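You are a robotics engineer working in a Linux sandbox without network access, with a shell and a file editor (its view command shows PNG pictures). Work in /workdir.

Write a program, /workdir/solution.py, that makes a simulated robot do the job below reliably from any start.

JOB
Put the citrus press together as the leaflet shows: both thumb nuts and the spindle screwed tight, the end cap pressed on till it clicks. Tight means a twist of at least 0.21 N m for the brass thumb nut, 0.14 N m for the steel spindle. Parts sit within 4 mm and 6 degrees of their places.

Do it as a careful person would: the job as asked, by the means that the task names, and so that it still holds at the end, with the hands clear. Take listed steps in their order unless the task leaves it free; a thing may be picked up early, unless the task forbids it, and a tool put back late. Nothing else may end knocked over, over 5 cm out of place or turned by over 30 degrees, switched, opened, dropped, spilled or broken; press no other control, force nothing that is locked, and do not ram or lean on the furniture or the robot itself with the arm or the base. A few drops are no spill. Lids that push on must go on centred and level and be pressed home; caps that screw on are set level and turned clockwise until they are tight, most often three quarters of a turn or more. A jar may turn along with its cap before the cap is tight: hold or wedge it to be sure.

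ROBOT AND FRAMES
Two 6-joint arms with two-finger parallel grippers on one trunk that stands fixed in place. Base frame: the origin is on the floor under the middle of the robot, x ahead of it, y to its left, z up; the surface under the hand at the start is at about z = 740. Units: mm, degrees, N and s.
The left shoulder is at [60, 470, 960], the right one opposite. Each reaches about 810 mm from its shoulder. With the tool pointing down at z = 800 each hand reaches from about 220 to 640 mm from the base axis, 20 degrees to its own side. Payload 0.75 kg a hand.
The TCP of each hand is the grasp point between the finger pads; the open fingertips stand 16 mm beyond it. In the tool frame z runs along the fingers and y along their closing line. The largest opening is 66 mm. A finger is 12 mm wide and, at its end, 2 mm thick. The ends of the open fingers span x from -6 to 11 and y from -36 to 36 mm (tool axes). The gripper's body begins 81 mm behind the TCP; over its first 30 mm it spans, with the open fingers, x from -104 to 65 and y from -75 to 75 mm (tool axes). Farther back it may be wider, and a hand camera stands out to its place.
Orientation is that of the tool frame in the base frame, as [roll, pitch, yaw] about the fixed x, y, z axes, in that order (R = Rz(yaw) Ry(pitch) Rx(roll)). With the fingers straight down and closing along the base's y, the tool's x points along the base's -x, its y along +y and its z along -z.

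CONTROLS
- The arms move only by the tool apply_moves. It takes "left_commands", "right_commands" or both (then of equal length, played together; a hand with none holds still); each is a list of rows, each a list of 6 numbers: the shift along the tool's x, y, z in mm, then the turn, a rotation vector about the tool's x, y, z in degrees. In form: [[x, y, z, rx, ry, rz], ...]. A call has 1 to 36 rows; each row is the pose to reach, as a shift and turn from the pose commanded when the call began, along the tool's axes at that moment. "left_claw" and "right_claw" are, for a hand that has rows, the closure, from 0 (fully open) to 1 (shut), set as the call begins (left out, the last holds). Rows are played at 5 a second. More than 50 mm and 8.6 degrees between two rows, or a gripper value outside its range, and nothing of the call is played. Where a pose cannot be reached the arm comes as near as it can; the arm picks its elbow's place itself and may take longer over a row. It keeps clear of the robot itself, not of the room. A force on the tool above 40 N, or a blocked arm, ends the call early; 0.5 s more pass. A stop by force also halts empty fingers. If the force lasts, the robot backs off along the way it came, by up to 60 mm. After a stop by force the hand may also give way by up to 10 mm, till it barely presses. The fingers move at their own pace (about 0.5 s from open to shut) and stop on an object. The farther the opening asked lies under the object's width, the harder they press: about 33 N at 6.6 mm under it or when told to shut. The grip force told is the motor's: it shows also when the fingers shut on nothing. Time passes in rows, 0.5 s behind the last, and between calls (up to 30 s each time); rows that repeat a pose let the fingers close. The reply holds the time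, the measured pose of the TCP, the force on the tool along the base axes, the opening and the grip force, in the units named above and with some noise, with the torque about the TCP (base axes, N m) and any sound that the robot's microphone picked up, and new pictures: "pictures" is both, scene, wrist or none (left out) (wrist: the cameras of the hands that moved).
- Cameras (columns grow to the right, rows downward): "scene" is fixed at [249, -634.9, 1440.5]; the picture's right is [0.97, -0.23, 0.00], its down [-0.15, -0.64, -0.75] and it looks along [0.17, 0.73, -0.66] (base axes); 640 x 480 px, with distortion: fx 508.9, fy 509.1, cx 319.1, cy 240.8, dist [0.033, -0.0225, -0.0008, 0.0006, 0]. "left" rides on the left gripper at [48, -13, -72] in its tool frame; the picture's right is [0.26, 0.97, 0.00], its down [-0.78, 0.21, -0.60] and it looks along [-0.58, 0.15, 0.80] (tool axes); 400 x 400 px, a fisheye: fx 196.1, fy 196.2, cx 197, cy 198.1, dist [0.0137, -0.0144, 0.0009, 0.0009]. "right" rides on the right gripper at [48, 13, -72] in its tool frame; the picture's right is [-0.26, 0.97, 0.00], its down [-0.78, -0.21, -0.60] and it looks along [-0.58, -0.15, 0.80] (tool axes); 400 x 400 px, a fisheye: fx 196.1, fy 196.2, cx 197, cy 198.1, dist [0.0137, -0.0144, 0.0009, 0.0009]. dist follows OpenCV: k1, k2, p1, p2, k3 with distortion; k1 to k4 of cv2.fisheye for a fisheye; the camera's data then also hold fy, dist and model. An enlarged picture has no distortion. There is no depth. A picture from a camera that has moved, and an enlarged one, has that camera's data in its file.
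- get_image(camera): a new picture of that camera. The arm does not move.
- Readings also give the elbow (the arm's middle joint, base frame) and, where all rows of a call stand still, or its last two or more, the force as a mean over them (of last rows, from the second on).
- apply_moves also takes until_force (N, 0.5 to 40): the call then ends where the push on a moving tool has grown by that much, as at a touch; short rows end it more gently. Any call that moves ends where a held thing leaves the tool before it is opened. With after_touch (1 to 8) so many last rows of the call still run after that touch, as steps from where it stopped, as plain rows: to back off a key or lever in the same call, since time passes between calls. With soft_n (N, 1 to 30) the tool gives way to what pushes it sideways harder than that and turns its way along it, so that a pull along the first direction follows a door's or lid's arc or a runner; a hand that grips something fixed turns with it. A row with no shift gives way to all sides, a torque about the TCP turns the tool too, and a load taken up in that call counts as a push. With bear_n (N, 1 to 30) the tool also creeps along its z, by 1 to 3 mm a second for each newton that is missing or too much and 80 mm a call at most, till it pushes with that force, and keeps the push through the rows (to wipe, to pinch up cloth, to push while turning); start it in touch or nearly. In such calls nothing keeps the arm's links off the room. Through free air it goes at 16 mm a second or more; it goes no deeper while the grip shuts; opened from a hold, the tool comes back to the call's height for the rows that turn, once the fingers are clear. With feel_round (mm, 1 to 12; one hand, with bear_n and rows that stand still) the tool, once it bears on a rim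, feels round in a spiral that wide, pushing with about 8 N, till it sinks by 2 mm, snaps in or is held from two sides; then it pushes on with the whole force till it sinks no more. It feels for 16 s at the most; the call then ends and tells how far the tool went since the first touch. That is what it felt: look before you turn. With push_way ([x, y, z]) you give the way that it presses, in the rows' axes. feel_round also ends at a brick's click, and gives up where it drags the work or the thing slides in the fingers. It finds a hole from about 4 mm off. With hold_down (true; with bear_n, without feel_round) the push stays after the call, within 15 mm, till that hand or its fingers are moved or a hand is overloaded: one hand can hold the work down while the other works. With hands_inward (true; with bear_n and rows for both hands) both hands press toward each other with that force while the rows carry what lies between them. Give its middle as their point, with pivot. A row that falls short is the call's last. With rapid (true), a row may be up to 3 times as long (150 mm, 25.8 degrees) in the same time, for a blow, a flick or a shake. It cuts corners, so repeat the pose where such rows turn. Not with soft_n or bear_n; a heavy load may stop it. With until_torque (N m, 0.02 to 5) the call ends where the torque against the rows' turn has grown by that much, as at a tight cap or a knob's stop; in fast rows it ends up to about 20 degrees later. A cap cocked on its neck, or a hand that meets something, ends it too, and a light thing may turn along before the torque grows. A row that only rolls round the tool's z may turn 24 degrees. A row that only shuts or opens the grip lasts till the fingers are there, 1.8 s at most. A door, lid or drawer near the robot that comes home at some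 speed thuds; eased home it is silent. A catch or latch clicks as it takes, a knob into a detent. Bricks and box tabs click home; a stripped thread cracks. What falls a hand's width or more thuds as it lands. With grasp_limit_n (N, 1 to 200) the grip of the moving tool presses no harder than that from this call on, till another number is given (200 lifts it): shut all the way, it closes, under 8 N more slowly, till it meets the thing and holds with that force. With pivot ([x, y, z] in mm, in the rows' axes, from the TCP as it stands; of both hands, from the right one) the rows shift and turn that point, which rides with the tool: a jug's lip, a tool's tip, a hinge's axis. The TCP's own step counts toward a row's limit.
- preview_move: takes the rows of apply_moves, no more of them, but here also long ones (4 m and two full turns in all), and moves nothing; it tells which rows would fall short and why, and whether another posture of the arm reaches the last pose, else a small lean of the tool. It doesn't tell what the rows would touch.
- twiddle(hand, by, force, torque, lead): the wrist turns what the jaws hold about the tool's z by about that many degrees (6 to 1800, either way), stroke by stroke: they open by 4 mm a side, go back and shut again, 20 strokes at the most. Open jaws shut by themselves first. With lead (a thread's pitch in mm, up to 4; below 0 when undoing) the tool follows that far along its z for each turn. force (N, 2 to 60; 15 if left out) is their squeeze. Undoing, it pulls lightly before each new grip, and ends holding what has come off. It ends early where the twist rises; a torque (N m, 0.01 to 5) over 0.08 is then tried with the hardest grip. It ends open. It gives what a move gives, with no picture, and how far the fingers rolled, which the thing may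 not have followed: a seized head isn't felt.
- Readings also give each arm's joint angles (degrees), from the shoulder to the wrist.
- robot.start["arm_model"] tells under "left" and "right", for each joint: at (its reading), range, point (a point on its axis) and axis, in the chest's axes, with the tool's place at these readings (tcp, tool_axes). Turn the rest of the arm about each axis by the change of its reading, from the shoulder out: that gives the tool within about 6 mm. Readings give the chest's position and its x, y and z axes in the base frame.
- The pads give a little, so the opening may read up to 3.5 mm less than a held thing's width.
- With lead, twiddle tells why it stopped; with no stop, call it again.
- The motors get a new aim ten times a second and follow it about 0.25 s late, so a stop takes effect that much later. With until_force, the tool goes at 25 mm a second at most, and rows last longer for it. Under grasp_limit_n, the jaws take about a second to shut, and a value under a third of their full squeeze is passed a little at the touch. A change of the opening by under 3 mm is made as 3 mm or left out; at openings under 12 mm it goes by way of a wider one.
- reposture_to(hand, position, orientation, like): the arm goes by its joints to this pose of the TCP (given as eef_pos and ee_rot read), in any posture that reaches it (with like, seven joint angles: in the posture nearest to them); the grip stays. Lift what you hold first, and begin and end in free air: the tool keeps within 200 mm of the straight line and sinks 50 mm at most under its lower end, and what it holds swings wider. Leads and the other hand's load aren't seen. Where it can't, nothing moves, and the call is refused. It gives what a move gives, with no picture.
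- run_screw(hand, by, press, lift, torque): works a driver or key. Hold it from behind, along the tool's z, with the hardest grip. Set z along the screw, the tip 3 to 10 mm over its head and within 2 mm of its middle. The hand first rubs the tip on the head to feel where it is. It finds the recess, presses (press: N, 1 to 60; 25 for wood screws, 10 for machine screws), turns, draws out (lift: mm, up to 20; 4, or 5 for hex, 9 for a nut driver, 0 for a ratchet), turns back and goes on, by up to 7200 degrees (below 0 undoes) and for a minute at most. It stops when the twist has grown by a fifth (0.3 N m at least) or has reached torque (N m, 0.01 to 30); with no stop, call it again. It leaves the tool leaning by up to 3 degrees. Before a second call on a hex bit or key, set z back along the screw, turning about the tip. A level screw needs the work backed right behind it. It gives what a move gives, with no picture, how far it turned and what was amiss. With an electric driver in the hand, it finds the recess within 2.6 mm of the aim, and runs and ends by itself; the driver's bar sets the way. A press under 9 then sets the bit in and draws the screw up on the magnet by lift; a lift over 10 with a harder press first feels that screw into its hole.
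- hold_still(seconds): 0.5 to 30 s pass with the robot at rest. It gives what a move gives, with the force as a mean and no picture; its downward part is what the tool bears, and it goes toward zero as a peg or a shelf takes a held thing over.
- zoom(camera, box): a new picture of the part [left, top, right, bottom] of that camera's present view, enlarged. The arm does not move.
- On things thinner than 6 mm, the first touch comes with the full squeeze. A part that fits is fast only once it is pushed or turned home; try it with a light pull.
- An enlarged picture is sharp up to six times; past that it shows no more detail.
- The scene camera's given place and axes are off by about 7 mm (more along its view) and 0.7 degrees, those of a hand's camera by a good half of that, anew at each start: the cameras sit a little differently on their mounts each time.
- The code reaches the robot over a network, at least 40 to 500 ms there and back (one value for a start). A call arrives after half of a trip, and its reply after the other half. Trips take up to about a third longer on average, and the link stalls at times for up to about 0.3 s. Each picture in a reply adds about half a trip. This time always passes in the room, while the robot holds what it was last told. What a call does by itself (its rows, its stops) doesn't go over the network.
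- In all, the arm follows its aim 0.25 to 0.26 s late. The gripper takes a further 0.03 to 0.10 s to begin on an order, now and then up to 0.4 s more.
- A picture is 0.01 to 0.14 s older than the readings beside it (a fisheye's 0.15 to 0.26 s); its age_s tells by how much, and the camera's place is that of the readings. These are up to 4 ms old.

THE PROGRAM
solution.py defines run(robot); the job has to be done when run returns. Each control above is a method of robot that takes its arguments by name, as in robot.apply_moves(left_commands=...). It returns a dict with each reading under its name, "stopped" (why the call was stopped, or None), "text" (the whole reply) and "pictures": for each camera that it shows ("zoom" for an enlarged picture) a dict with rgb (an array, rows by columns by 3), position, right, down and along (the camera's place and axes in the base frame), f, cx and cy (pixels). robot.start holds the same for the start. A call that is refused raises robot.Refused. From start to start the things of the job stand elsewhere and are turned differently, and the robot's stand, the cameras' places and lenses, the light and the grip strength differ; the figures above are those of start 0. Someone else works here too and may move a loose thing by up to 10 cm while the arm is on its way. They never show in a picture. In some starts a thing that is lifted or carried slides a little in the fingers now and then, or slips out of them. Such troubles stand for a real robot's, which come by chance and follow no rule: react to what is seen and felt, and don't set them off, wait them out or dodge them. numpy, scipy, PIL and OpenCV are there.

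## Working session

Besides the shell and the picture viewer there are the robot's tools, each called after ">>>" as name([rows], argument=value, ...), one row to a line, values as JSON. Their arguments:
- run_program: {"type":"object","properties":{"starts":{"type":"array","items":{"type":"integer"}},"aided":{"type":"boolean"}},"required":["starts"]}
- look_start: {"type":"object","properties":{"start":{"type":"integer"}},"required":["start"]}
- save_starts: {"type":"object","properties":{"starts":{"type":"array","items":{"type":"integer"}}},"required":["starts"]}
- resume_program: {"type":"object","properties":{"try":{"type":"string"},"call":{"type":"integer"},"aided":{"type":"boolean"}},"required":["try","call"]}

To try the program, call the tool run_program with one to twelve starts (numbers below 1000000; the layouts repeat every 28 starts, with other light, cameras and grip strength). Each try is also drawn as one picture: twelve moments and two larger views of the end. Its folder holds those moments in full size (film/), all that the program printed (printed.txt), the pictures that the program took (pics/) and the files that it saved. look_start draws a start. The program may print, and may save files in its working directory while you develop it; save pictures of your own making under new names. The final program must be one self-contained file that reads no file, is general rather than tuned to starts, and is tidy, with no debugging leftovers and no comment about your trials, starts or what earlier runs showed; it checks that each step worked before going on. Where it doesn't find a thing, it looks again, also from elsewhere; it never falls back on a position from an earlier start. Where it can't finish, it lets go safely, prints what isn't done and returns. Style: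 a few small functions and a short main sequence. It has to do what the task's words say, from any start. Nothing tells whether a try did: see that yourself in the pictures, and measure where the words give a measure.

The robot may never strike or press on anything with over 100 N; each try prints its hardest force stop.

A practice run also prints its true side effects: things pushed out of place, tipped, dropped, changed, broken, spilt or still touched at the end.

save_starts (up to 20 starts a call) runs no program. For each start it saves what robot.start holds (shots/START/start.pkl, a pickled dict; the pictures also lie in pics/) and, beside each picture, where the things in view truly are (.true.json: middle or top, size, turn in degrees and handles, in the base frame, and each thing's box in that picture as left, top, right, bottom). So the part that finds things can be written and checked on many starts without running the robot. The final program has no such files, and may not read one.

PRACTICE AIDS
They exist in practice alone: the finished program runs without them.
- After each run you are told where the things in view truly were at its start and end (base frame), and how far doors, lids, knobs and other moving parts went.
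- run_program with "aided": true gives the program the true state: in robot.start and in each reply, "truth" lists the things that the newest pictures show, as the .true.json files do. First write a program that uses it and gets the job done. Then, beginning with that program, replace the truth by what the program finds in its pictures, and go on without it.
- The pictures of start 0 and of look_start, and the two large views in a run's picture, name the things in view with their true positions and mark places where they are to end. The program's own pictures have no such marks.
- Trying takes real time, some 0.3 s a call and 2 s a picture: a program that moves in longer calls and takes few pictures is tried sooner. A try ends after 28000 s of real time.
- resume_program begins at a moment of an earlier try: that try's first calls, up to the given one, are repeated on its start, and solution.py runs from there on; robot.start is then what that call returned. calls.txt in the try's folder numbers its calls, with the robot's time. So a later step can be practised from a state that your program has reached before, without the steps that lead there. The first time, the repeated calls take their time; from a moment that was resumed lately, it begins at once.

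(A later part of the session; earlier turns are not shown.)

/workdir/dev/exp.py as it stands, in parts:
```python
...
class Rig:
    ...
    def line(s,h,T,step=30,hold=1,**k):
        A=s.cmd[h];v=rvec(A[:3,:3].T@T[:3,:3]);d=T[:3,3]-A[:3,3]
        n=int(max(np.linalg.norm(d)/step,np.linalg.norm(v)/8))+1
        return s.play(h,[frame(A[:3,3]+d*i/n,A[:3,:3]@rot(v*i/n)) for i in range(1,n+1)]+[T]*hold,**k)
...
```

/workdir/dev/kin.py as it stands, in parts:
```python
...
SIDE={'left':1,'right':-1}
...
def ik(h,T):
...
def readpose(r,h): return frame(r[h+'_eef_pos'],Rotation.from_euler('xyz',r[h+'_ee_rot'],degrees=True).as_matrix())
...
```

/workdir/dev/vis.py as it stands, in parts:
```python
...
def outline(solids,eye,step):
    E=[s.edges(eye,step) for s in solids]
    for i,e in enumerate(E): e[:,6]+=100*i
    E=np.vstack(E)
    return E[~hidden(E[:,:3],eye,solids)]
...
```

View /workdir/v/a.png

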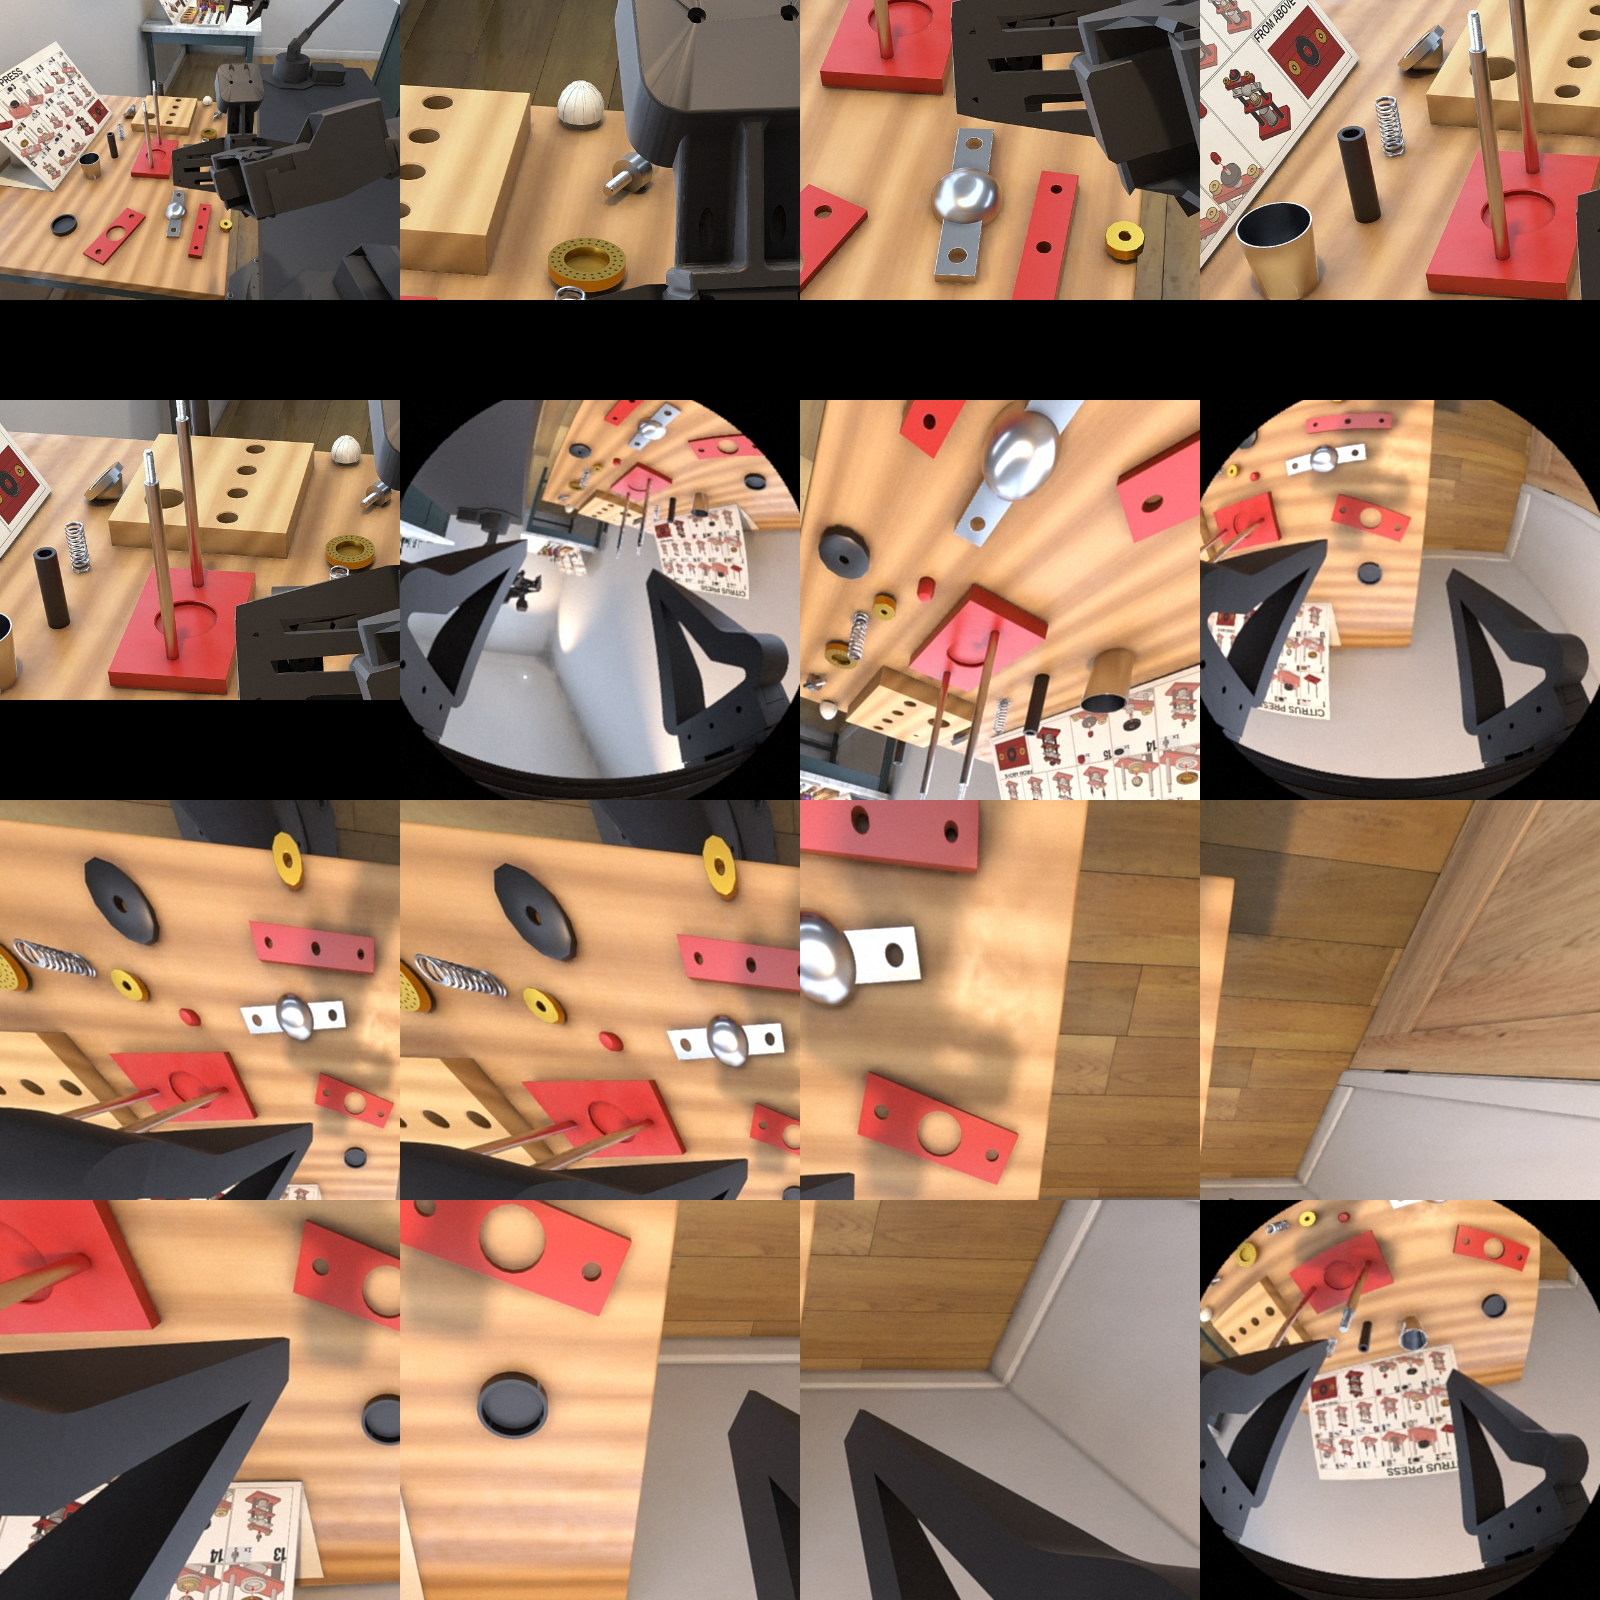

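```bash
mkdir -p /workdir/src; cd /workdir/src; cat > a_geometry.py <<'E'
"""Put the citrus press together.

Every part has a shape model whose edges are fitted to the pictures. One Kalman filter
holds the parts' poses together with the errors of the joints and cameras, so each look
also calibrates the robot. Grasps and ways are checked against the same models.
Units are mm and degrees; a pose is a 4 x 4 matrix; a twist is a shift and a rotation
vector along a pose's own axes.
"""
import itertools

import cv2
import numpy as np
from scipy.spatial import ConvexHull
from scipy.spatial.transform import Rotation

TABLE = 740.0
UP = np.array([0.0, 0.0, 1.0])


class Trouble(Exception):
    """A step did not work."""


# ---------------------------------------------------------------- geometry

norm = np.linalg.norm


def unit(v):
    return v / np.maximum(norm(v, axis=-1, keepdims=True), 1e-9)


def pose(shift=(0, 0, 0), turn=(0, 0, 0)):
    T = np.eye(4)
    T[:3, :3] = cv2.Rodrigues(np.radians(np.asarray(turn, float)))[0]
    T[:3, 3] = shift
    return T


def about(axis, angle):
    """A turn about the x, y or z axis."""
    i, j = {"x": (1, 2), "y": (2, 0), "z": (0, 1)}[axis]
    T = np.eye(4)
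    T[i, i] = T[j, j] = np.cos(np.radians(angle))
    T[j, i] = np.sin(np.radians(angle))
    T[i, j] = -T[j, i]
    return T


def shift(x=0, y=0, z=0):
    T = np.eye(4)
    T[:3, 3] = x, y, z
    return T


def inv(T):
    out = np.eye(4)
    out[:3, :3] = T[:3, :3].T
    out[:3, 3] = -T[:3, 3] @ T[:3, :3]
    return out


def carry(T, points):
    return np.asarray(points) @ T[:3, :3].T + T[:3, 3]


def twist(A, B):
    """The twist that takes pose A to pose B."""
    D = inv(A) @ B
    return np.r_[D[:3, 3], np.degrees(Rotation.from_matrix(D[:3, :3]).as_rotvec())]


def moved(T, by):
    return T @ pose(by[:3], by[3:])


def transfer(T):
    """Maps a frame's twist to that of a frame fixed to it at T."""
    R = T[:3, :3].T
    return np.block([[R, np.radians(R @ np.cross(np.eye(3), T[:3, 3]).T)], [np.zeros((3, 3)), R]])


def angle(a, b):
    return np.degrees(np.arccos(np.clip(unit(a) @ unit(b), -1, 1)))


def heading(v):
    return np.degrees(np.arctan2(v[1], v[0]))


def leaning(place, yaw=0, tilt=0, spin=0):
    """A tool pose whose fingers lean from straight down toward the heading yaw."""
    return shift(*place) @ about("z", yaw) @ about("y", 180 - tilt) @ about("z", spin)


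def pointing(place, target, spin=0):
    way = np.subtract(target, place)
    return leaning(place, heading(way), angle(way, -UP), spin)


def spread(mm, degrees):
    """Covariance of a twist; each argument is one number or three."""
    return np.diag(np.r_[np.broadcast_to(mm, 3), np.broadcast_to(degrees, 3)] ** 2.0)


def grid(*axes):
    return np.stack(np.meshgrid(*axes, indexing="ij"), -1).reshape(-1, len(axes))


def ramp(x, zero, one):
    return np.clip((x - zero) / (one - zero), 0, 1)


E
cat > b_shapes.py <<'E'
# ---------------------------------------------------------------- shapes
# Edges are rows of a point and its tangent, a skin is rows of a point and its normal.

RAY_STEPS = np.r_[np.arange(0.8, 8, 0.8), np.arange(8, 60, 2.0), np.arange(60, 260, 4.0)]


def segment(a, b, step):
    way = np.subtract(b, a)
    count = int(norm(way) / step + 0.5)
    share = (np.arange(count)[:, None] + 0.5) / max(count, 1)
    return np.c_[a + share * way, np.tile(unit(way), (count, 1))]


def circle(x, radius, z, step, y=0):
    count = max(12, int(2 * np.pi * radius / step))
    a = (np.arange(count) + 0.5) * 2 * np.pi / count
    c, s = np.cos(a), np.sin(a)
    return np.c_[x + radius * c, y + radius * s, np.full(count, z), -s, c, np.zeros(count)]


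class Solid:
    def hides(self, points, eye):
        way = eye - points
        far = norm(way, axis=1, keepdims=True)
        steps = np.minimum(RAY_STEPS, far)[..., None]
        return self.holds(points[:, None] + steps * (way / far)[:, None]).any(1)


class Lathe(Solid):
    """A turned solid: a closed (radius, height) outline about an upright axis at x."""

    def __init__(self, outline, x=0):
        self.x, self.outline = x, np.array(outline, float)
        self.sides = np.roll(self.outline, -1, 0) - self.outline
        self.normals = unit(self.sides[:, ::-1] * [1, -1])
        self.sharp = (self.normals * np.roll(self.normals, 1, 0)).sum(1) < 0.82
        self.bottom = self.outline[:, 1].min() - 1
        cells = (self.outline - [0, self.bottom]) * 4
        section = np.zeros(cells.max(0)[::-1].astype(int) + 5, np.uint8)
        cv2.fillPoly(section, [np.int32(np.round(cells * 16))], 1, shift=4)
        self.section = cv2.erode(section, np.ones((3, 3))) > 0

    def holds(self, points):
        rows, columns = self.section.shape
        r = np.hypot(points[..., 0] - self.x, points[..., 1]) * 4 + 0.5
        z = (points[..., 2] - self.bottom) * 4 + 0.5
        return self.section[np.clip(z, 0, rows - 1).astype(int), np.minimum(r, columns - 1).astype(int)]

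    def skin(self, step):
        rows = []
        for corner, side, (nr, nz) in zip(self.outline, self.sides, self.normals):
            for share in np.arange(0.5, max(1, round(norm(side) / step))) / max(1, round(norm(side) / step)):
                r, z = corner + share * side
                ring = circle(self.x, r, z, step)
                rows.append(np.c_[ring[:, :3], nr * ring[:, 4], -nr * ring[:, 3], np.full(len(ring), nz)])
        return np.vstack(rows)

    def edges(self, eye, step):
        eye = eye - [self.x, 0, 0]
        far, rows = np.hypot(*eye[:2]), []
        for k, ((r, z), (dr, dz), (nr, nz)) in enumerate(zip(self.outline, self.sides, self.normals)):
            if r > 0:
                ring = circle(self.x, r, z, step)
                outward = ring[:, 4] * eye[0] - ring[:, 3] * eye[1] - r
                one, other = (n[0] * outward + n[1] * (eye[2] - z) > 0 for n in self.normals[[k - 1, k]])
                rows.append(ring[one | other if self.sharp[k] else one ^ other])
            grazing = nr * r - nz * (eye[2] - z)
            if abs(grazing) < nr * far:
                for a in np.radians(heading(eye)) + np.array([-1, 1]) * np.arccos(grazing / (nr * far)):
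                    c, s = np.cos(a), np.sin(a)
                    start = np.array([self.x + r * c, r * s, z])
                    rows.append(segment(start, start + [dr * c, dr * s, dz], step))
        return np.vstack(rows)


def tube(inner, outer, length):
    return Lathe([(inner, 0), (outer, 0), (outer, length), (inner, length)])


class Slab(Solid):
    """A block lying on z = 0, with holes (x, y, radius, height of the floor)."""

    def __init__(self, length, width, height, holes):
        self.size, self.holes = np.array([length / 2, width / 2, height]), holes

    def holds(self, points):
        x, y, z = np.moveaxis(points, -1, 0)
        inside = (abs(x) < self.size[0] - 0.2) & (abs(y) < self.size[1] - 0.2)
        inside &= (z > 0.2) & (z < self.size[2] - 0.2)
        for hx, hy, radius, floor in self.holes:
            inside &= (np.hypot(x - hx, y - hy) > radius + 0.2) | (z < floor - 0.2)
        return inside

    def skin(self, step):
        low, rows = self.size * [-1, -1, 0], []
        for axis, (level, sign) in itertools.product(range(3), ((low, -1), (self.size, 1))):
            ticks = [np.linspace(a + 1, b - 1, int((b - a) / step) + 2) for a, b in zip(low, self.size)]
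            ticks[axis] = [level[axis]]
            face, normal = grid(*ticks), sign * np.eye(3)[axis]
            face = face[self.holds(face - normal)]
            rows.append(np.c_[face, np.tile(normal, (len(face), 1))])
        return np.vstack(rows)

    def edges(self, eye, step):
        corners = grid([-1, 1], [-1, 1], [0, 1]) * self.size
        rows = [segment(a, b, step) for a, b in itertools.combinations(corners, 2) if (a != b).sum() == 1]
        rows += [circle(x, r, z, step / 1.5, y) for x, y, r, floor in self.holes for z in (floor, self.size[2])]
        return np.vstack(rows)


class Hull:
    """A convex solid round the given corners."""

    def __init__(self, corners):
        self.corners = np.array(corners, float)
        self.planes = np.unique(ConvexHull(self.corners).equations.round(5), axis=0)
        self.middle = (self.corners.min(0) + self.corners.max(0)) / 2
        self.radius = norm(self.corners - self.middle, axis=1).max()

    def beyond(self, points):
        return points @ self.planes[:, :3].T + self.planes[:, 3]

    def hides(self, points, eye):
        near, far = self.beyond(points), self.beyond(eye)
        crossing = near / np.where(abs(near - far) < 1e-9, 1e-9, near - far)
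        enters = np.where(near > 0, np.where(far > 0, 2, crossing), 0).max(1)
        leaves = np.where((far > 0) & (near <= 0), crossing, 1).min(1)
        return enters < leaves


def box(xs, ys, zs):
    return Hull(grid(xs, ys, zs))


E
cd /workdir; cat > /tmp/a.py <<'E'
import pickle,numpy as np
np.set_printoptions(precision=2,suppress=True,linewidth=200)
from scipy.spatial.transform import Rotation
for S in (3,8):
  s,L=pickle.load(open(f'runs/008_start{S}/log.pkl','rb'))
  last=None;out=[]
  for name,k,cmd,r in L:
    if name in('zoom','get_image') and k['camera']!='scene':
        p=list(r['pictures'].values())[0];R=np.array([p['right'],p['down'],p['along']]).T
        if last is not None: out.append('%.1f/%.2f'%(np.linalg.norm(p['position']-last[0]),np.degrees(np.linalg.norm(Rotation.from_matrix(last[1].T@R).as_rotvec()))))
        last=(p['position'],R)
    else: last=None;out.append('|') if out and out[-1]!='|' else 0
  print(' '.join(out))
print(L[-1][3]['text'])
E
python3 /tmp/a.py; cat dev/e2.py | head -30; cat dev/e3.py | head -40
```

```text
0.0/0.00 | 0.1/0.00 0.0/0.00 0.1/0.01 0.0/0.00 0.0/0.00 0.1/0.00 0.0/0.00 | 0.0/0.01 0.0/0.01 0.1/0.01 0.1/0.01 0.0/0.01 0.0/0.01 0.0/0.00 | 0.1/0.00 | 0.0/0.00 | 0.0/0.00 | 0.0/0.01 | 0.0/0.00 | 0.1/0.01 0.1/0.00 0.0/0.01 0.0/0.00 0.1/0.01 0.0/0.00 0.0/0.00 | 0.0/0.01 0.0/0.01 0.1/0.01 0.0/0.01 0.0/0.00 0.0/0.01 0.1/0.01 | 0.0/0.00 | 0.0/0.01 | 0.1/0.00 | 0.1/0.00 |
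0.1/0.01 | 0.0/0.01 0.1/0.01 0.0/0.01 0.2/0.00 0.0/0.01 0.3/0.36 0.1/0.01 | 0.1/0.02 0.1/0.02 0.0/0.02 0.1/0.02 0.1/0.02 0.0/0.01 0.1/0.01 | 0.1/0.01 | 0.2/0.02 | 0.0/0.01 | 0.1/0.01 | 0.0/0.00 | 0.1/0.01 0.0/0.01 0.1/0.00 0.1/0.00 0.0/0.01 0.1/0.00 0.1/0.00 | 0.1/0.01 0.0/0.01 0.0/0.00 0.1/0.01 0.0/0.01 0.1/0.00 0.1/0.00 | 0.1/0.01 | 0.1/0.01 | 0.1/0.01 | 0.1/0.00 |
time_s: 111.3
left_eef_pos: [269.1, 350.4, 1076.3]
left_ee_rot: [-178.4, 63.2, 107.5]
left_ft_force: [0.2, -0.2, 0.2]
left_mean force: [0.55, 0.1, -0.33]
left_ft_torque: [0.0, 0.0, 0.03]
left_finger_gap: 65.9
left_grasp_force: 0.0
left_joint angles: [-17.9, -34.7, 0.0, 139.0, 63.4, 85.5, -103.0]
left_elbow: [-56.0, 433.1, 1240.7]
right_eef_pos: [270.4, -350.7, 1076.2]
right_ee_rot: [178.9, 63.1, -106.8]
right_ft_force: [2.6, 0.1, 0.5]
right_mean force: [2.18, -0.06, 0.51]
right_ft_torque: [-0.09, 0.02, -0.08]
right_finger_gap: 65.9
right_grasp_force: 0.0
right_joint angles: [-17.8, -34.3, 0.0, 138.7, 63.4, 85.5, -103.4]
right_elbow: [-54.0, -433.0, 1241.0]
chest position: [0.0, 0.1, 959.9]
chest axes: [[1.0, 0.0, 0.0], [0.0, 1.0, 0.0], [0.0, 0.0, 1.0]]
CAM={'left':np.array([48,-13,-72.]),'right':np.array([48,13,-72.])}
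def run(robot):
    g=Rig(robot)
    try:
        for h in SIDE: g.sync(h,tool([300,400*SIDE[h],1060]))
        g.joint('left',tool([150,100,1150],-60,20))
        things={}
        for t in robot.start['truth']: things.setdefault(t['name'],t['centre'])
        things['spindle']=[594,29,753];things['cap']=[315,112,750]
        things['tip1']=[449,178,960];things['tip2']=[451,68,960];things['press base']=[449,123,755]
        sc=robot.start['pictures']['scene']
        for n,c in things.items():
            u=pix(sc,c);w=80 if n in('press base','wide red bracket','domed press plate','narrow red bridge') else 50
            g.zoom('scene',[u[0]-w,u[1]-w*.75,u[0]+w,u[1]+w*.75]);print(len(LOG),n)
        g.joint('left',tool([300,400,1060]))
        for n,c in things.items():
            c=np.array(c,float);h='left' if c[1]>20 else 'right'
            if n.startswith('tip') or n in('press base','cap','brass thumb nut'): continue
            az=np.degrees(np.arctan2(*(c-shoulder(h))[1::-1]))
            for tilt,spin,back in((25,180,130),):
                R=tool([0,0,0],az,tilt,spin)[:3,:3]
                view=R@(-CAM[h]/np.linalg.norm(CAM[h]))
                T=frame(c-view*(back-(0 if spin else 20)),R)
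                if spin: T[2,3]=max(T[2,3],c[2]+70);T[:3,3]-=0*view
                if spin: T[:3,3]=c-view*75
                q=ik(h,T)
                if q is None or q[2]<20: print('no',n);continue
                if spin: T=T@frame(R=rz(0))
                g.sync(h,frame([g.cmd[h][0,3],g.cmd[h][1,3],1080],g.cmd[h][:3,:3])) if 0 else None
                try: g.sync(h,T)
def run(robot):
    g=Rig(robot)
    try:
        for h,T in (('left',tool([350,250,1000],-30,10,20)),('right',tool([450,-200,880],30,30,0))):
            g.sync(h,T);q0=ik(h,T);g.call('hold_still',seconds=1)
            seq=np.r_[np.arange(0,1.5,.1),np.arange(1.5,-1.5,-.1),np.arange(-1.5,.6,.1)]
            for a in seq: g.play(h,[fk(h,q0+a)])
            g.call('hold_still',seconds=3)
            rng=np.random.default_rng(1)
            for k in range(20):
                g.play(h,[fk(h,q0+rng.normal(size=6)*1.5)]*2)
                g.call('hold_still',seconds=.5)
    finally: g.save()
```

```bash
cd /workdir; cat > /tmp/a.py <<'E'
exec(open('dev/kin.py').read())
np.set_printoptions(precision=2,suppress=True,linewidth=220)
img=np.full((1000,1560,3),255,np.uint8)
row=0
for S in (0,2):
  s,L=pickle.load(open(f'runs/006_start{S}/log.pkl','rb'))
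  for h in SIDE:
    A=[(ik(h,cmd[h]),ik(h,readpose(r,h))) for name,k,cmd,r in L if name=='apply_moves' and h+'_commands' in k]
    C,R=np.array(A).transpose(1,0,2);q0=C[0]
    for j in range(6):
        o=np.array([130+260*j,125+250*row])
        P=np.c_[C[:,j]-q0[j],-(R[:,j]-q0[j])]*55+o
        cv2.line(img,tuple(o-[100,-100]),tuple(o+[100,-100]),(200,200,200))
        cv2.polylines(img,[np.int32(P[:66])],False,(255,0,0))
        for p in P[:66]: cv2.circle(img,tuple(np.int32(p)),1,(0,0,0),-1)
    lag=(C-R)[66:];d=np.sign(np.diff(R,axis=0))[65:];mv=abs(np.diff(R,axis=0))[65:]>.3
    print(S,h,q0.round(),'+',np.array([lag[(d[:,j]>0)&mv[:,j],j].mean() for j in range(6)]),'-',np.array([lag[(d[:,j]<0)&mv[:,j],j].mean() for j in range(6)]),'sd',np.array([lag[(d[:,j]>0)&mv[:,j],j].std() for j in range(6)]))
    row+=1
cv2.imwrite('v/a.png',img)
E
python3 /tmp/a.py
```

```text
0 left [-38.  -4. 107.   1.  67.  12.] + [  nan -0.38   nan  0.14  0.02  0.24] - [-0.05 -1.32 -0.72 -0.31 -0.49 -0.28] sd [ nan 0.    nan 0.04 0.1  0.  ]/tmp/a.py:17: RuntimeWarning: Mean of empty slice.
  print(S,h,q0.round(),'+',np.array([lag[(d[:,j]>0)&mv[:,j],j].mean() for j in range(6)]),'-',np.array([lag[(d[:,j]<0)&mv[:,j],j].mean() for j in range(6)]),'sd',np.array([lag[(d[:,j]>0)&mv[:,j],j].std() for j in range(6)]))
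numpy/_core/_methods.py:144: RuntimeWarning: invalid value encountered in scalar divide
  ret = ret.dtype.type(ret / rcount)
numpy/_core/_methods.py:222: RuntimeWarning: Degrees of freedom <= 0 for slice
  ret = _var(a, axis=axis, dtype=dtype, out=out, ddof=ddof,
numpy/_core/_methods.py:180: RuntimeWarning: invalid value encountered in divide
  arrmean = um.true_divide(arrmean, div, out=arrmean,
numpy/_core/_methods.py:214: RuntimeWarning: invalid value encountered in scalar divide
  ret = ret.dtype.type(ret / rcount)
Traceback (most recent call last):
  File "/tmp/a.py", line 9, in <module>
    C,R=np.array(A).transpose(1,0,2);q0=C[0]
        ~~~~~~~~~~~~~~~~~~~~~^^^^^^^
ValueError: axes don't match array
```

View /workdir/v/a.png

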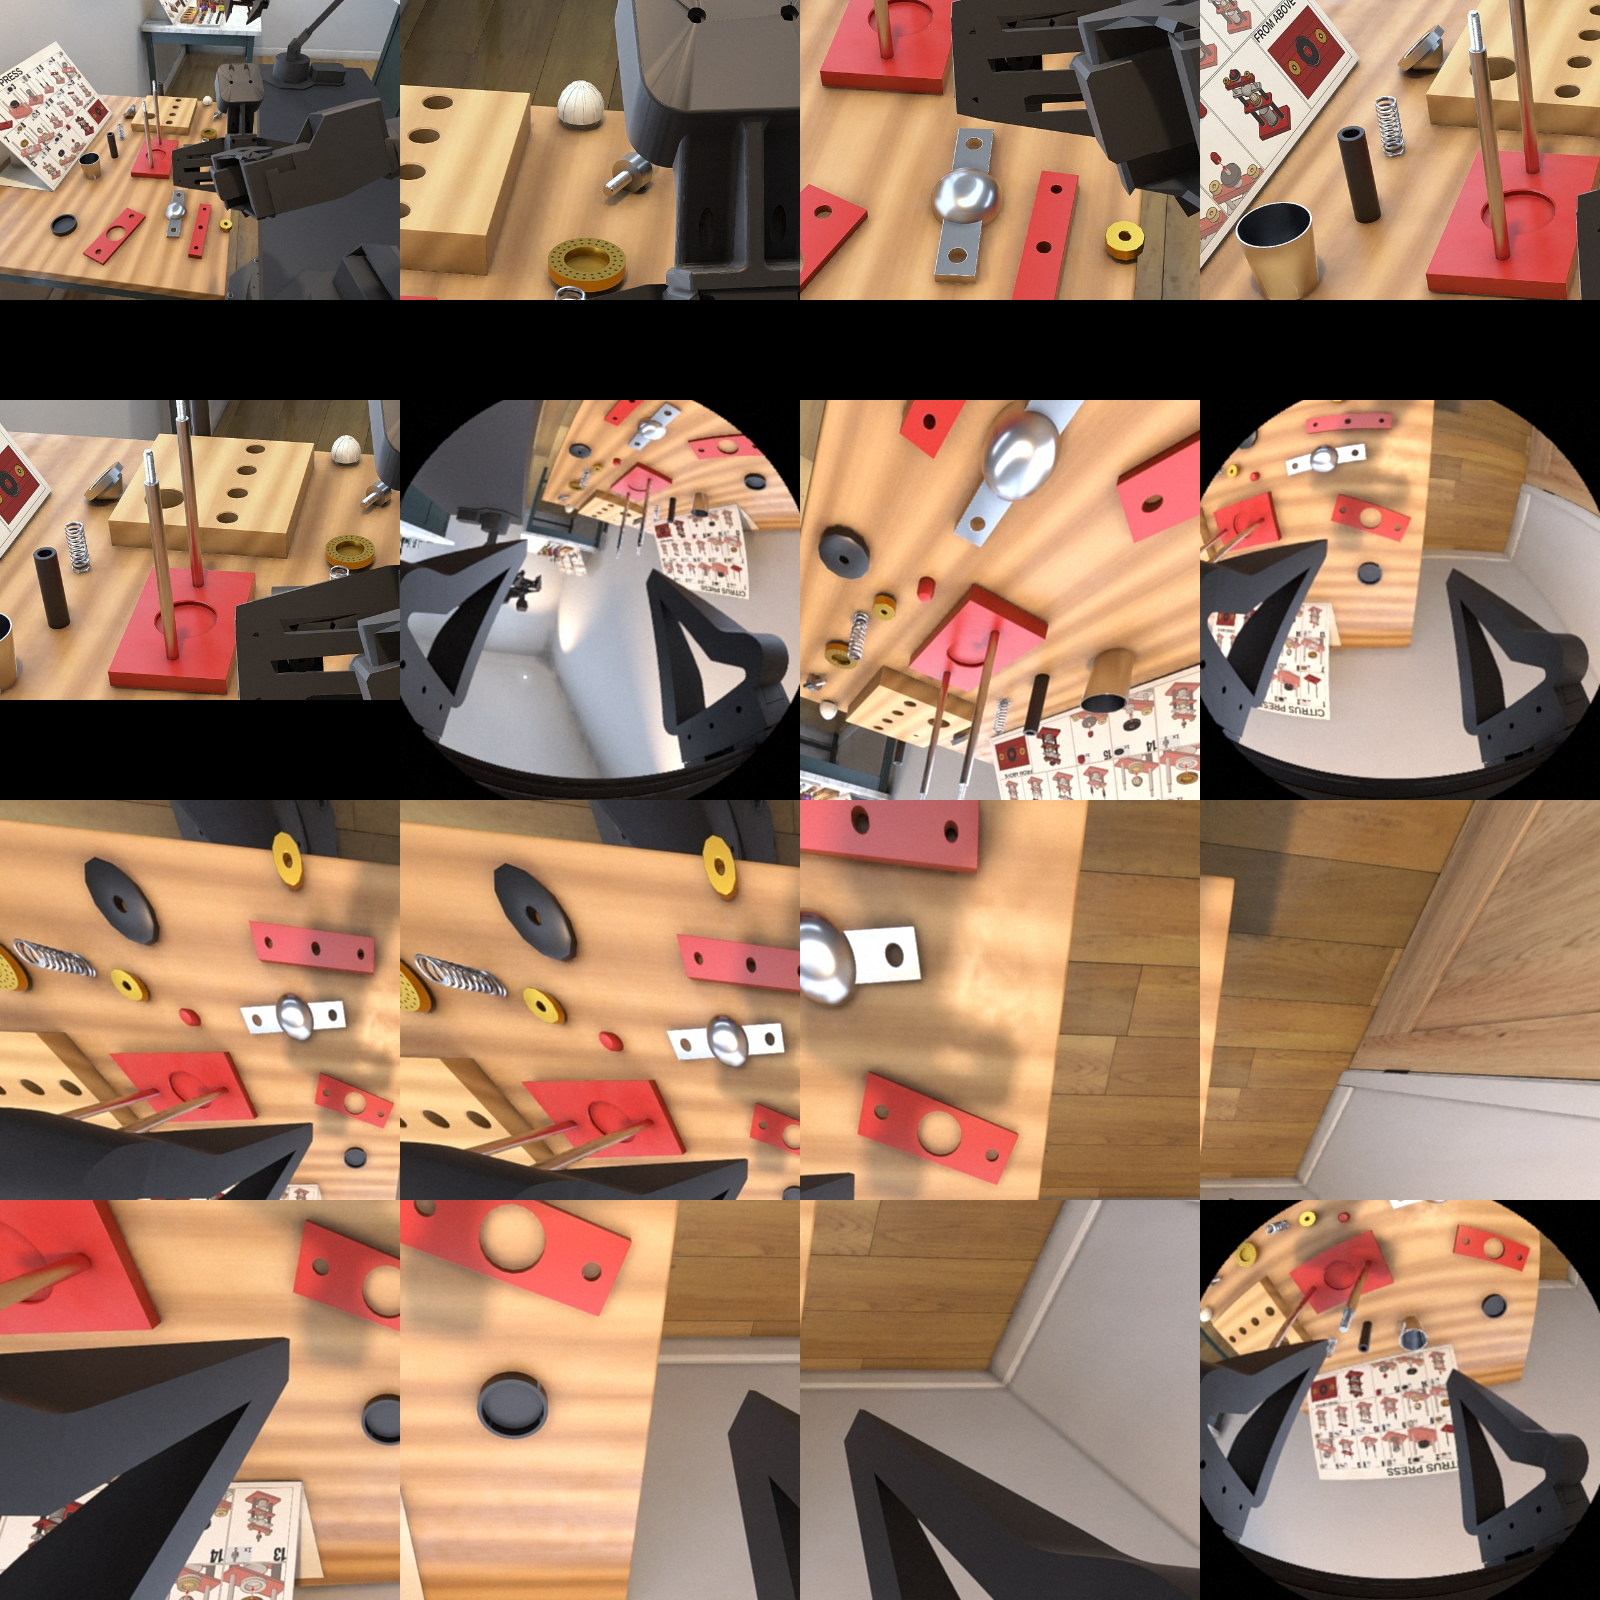

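```bash
cd /workdir; sed -i 's/for h in SIDE:/for h in ["left"]:/; s/(1000,1560,3)/(500,1560,3)/' /tmp/a.py; rm v/a.png; python3 /tmp/a.py 2>/dev/null
```

```text
0 left [-38.  -4. 107.   1.  67.  12.] + [  nan -0.38   nan  0.14  0.02  0.24] - [-0.05 -1.32 -0.72 -0.31 -0.49 -0.28] sd [ nan 0.    nan 0.04 0.1  0.  ]
2 left [-38.  -4. 107.   1.  67.  12.] + [  nan -0.13   nan  0.35  0.18 -0.22] - [-0.18 -1.36 -0.81  0.13 -0.04 -0.17] sd [ nan 0.    nan 0.21 0.1  0.11]
```

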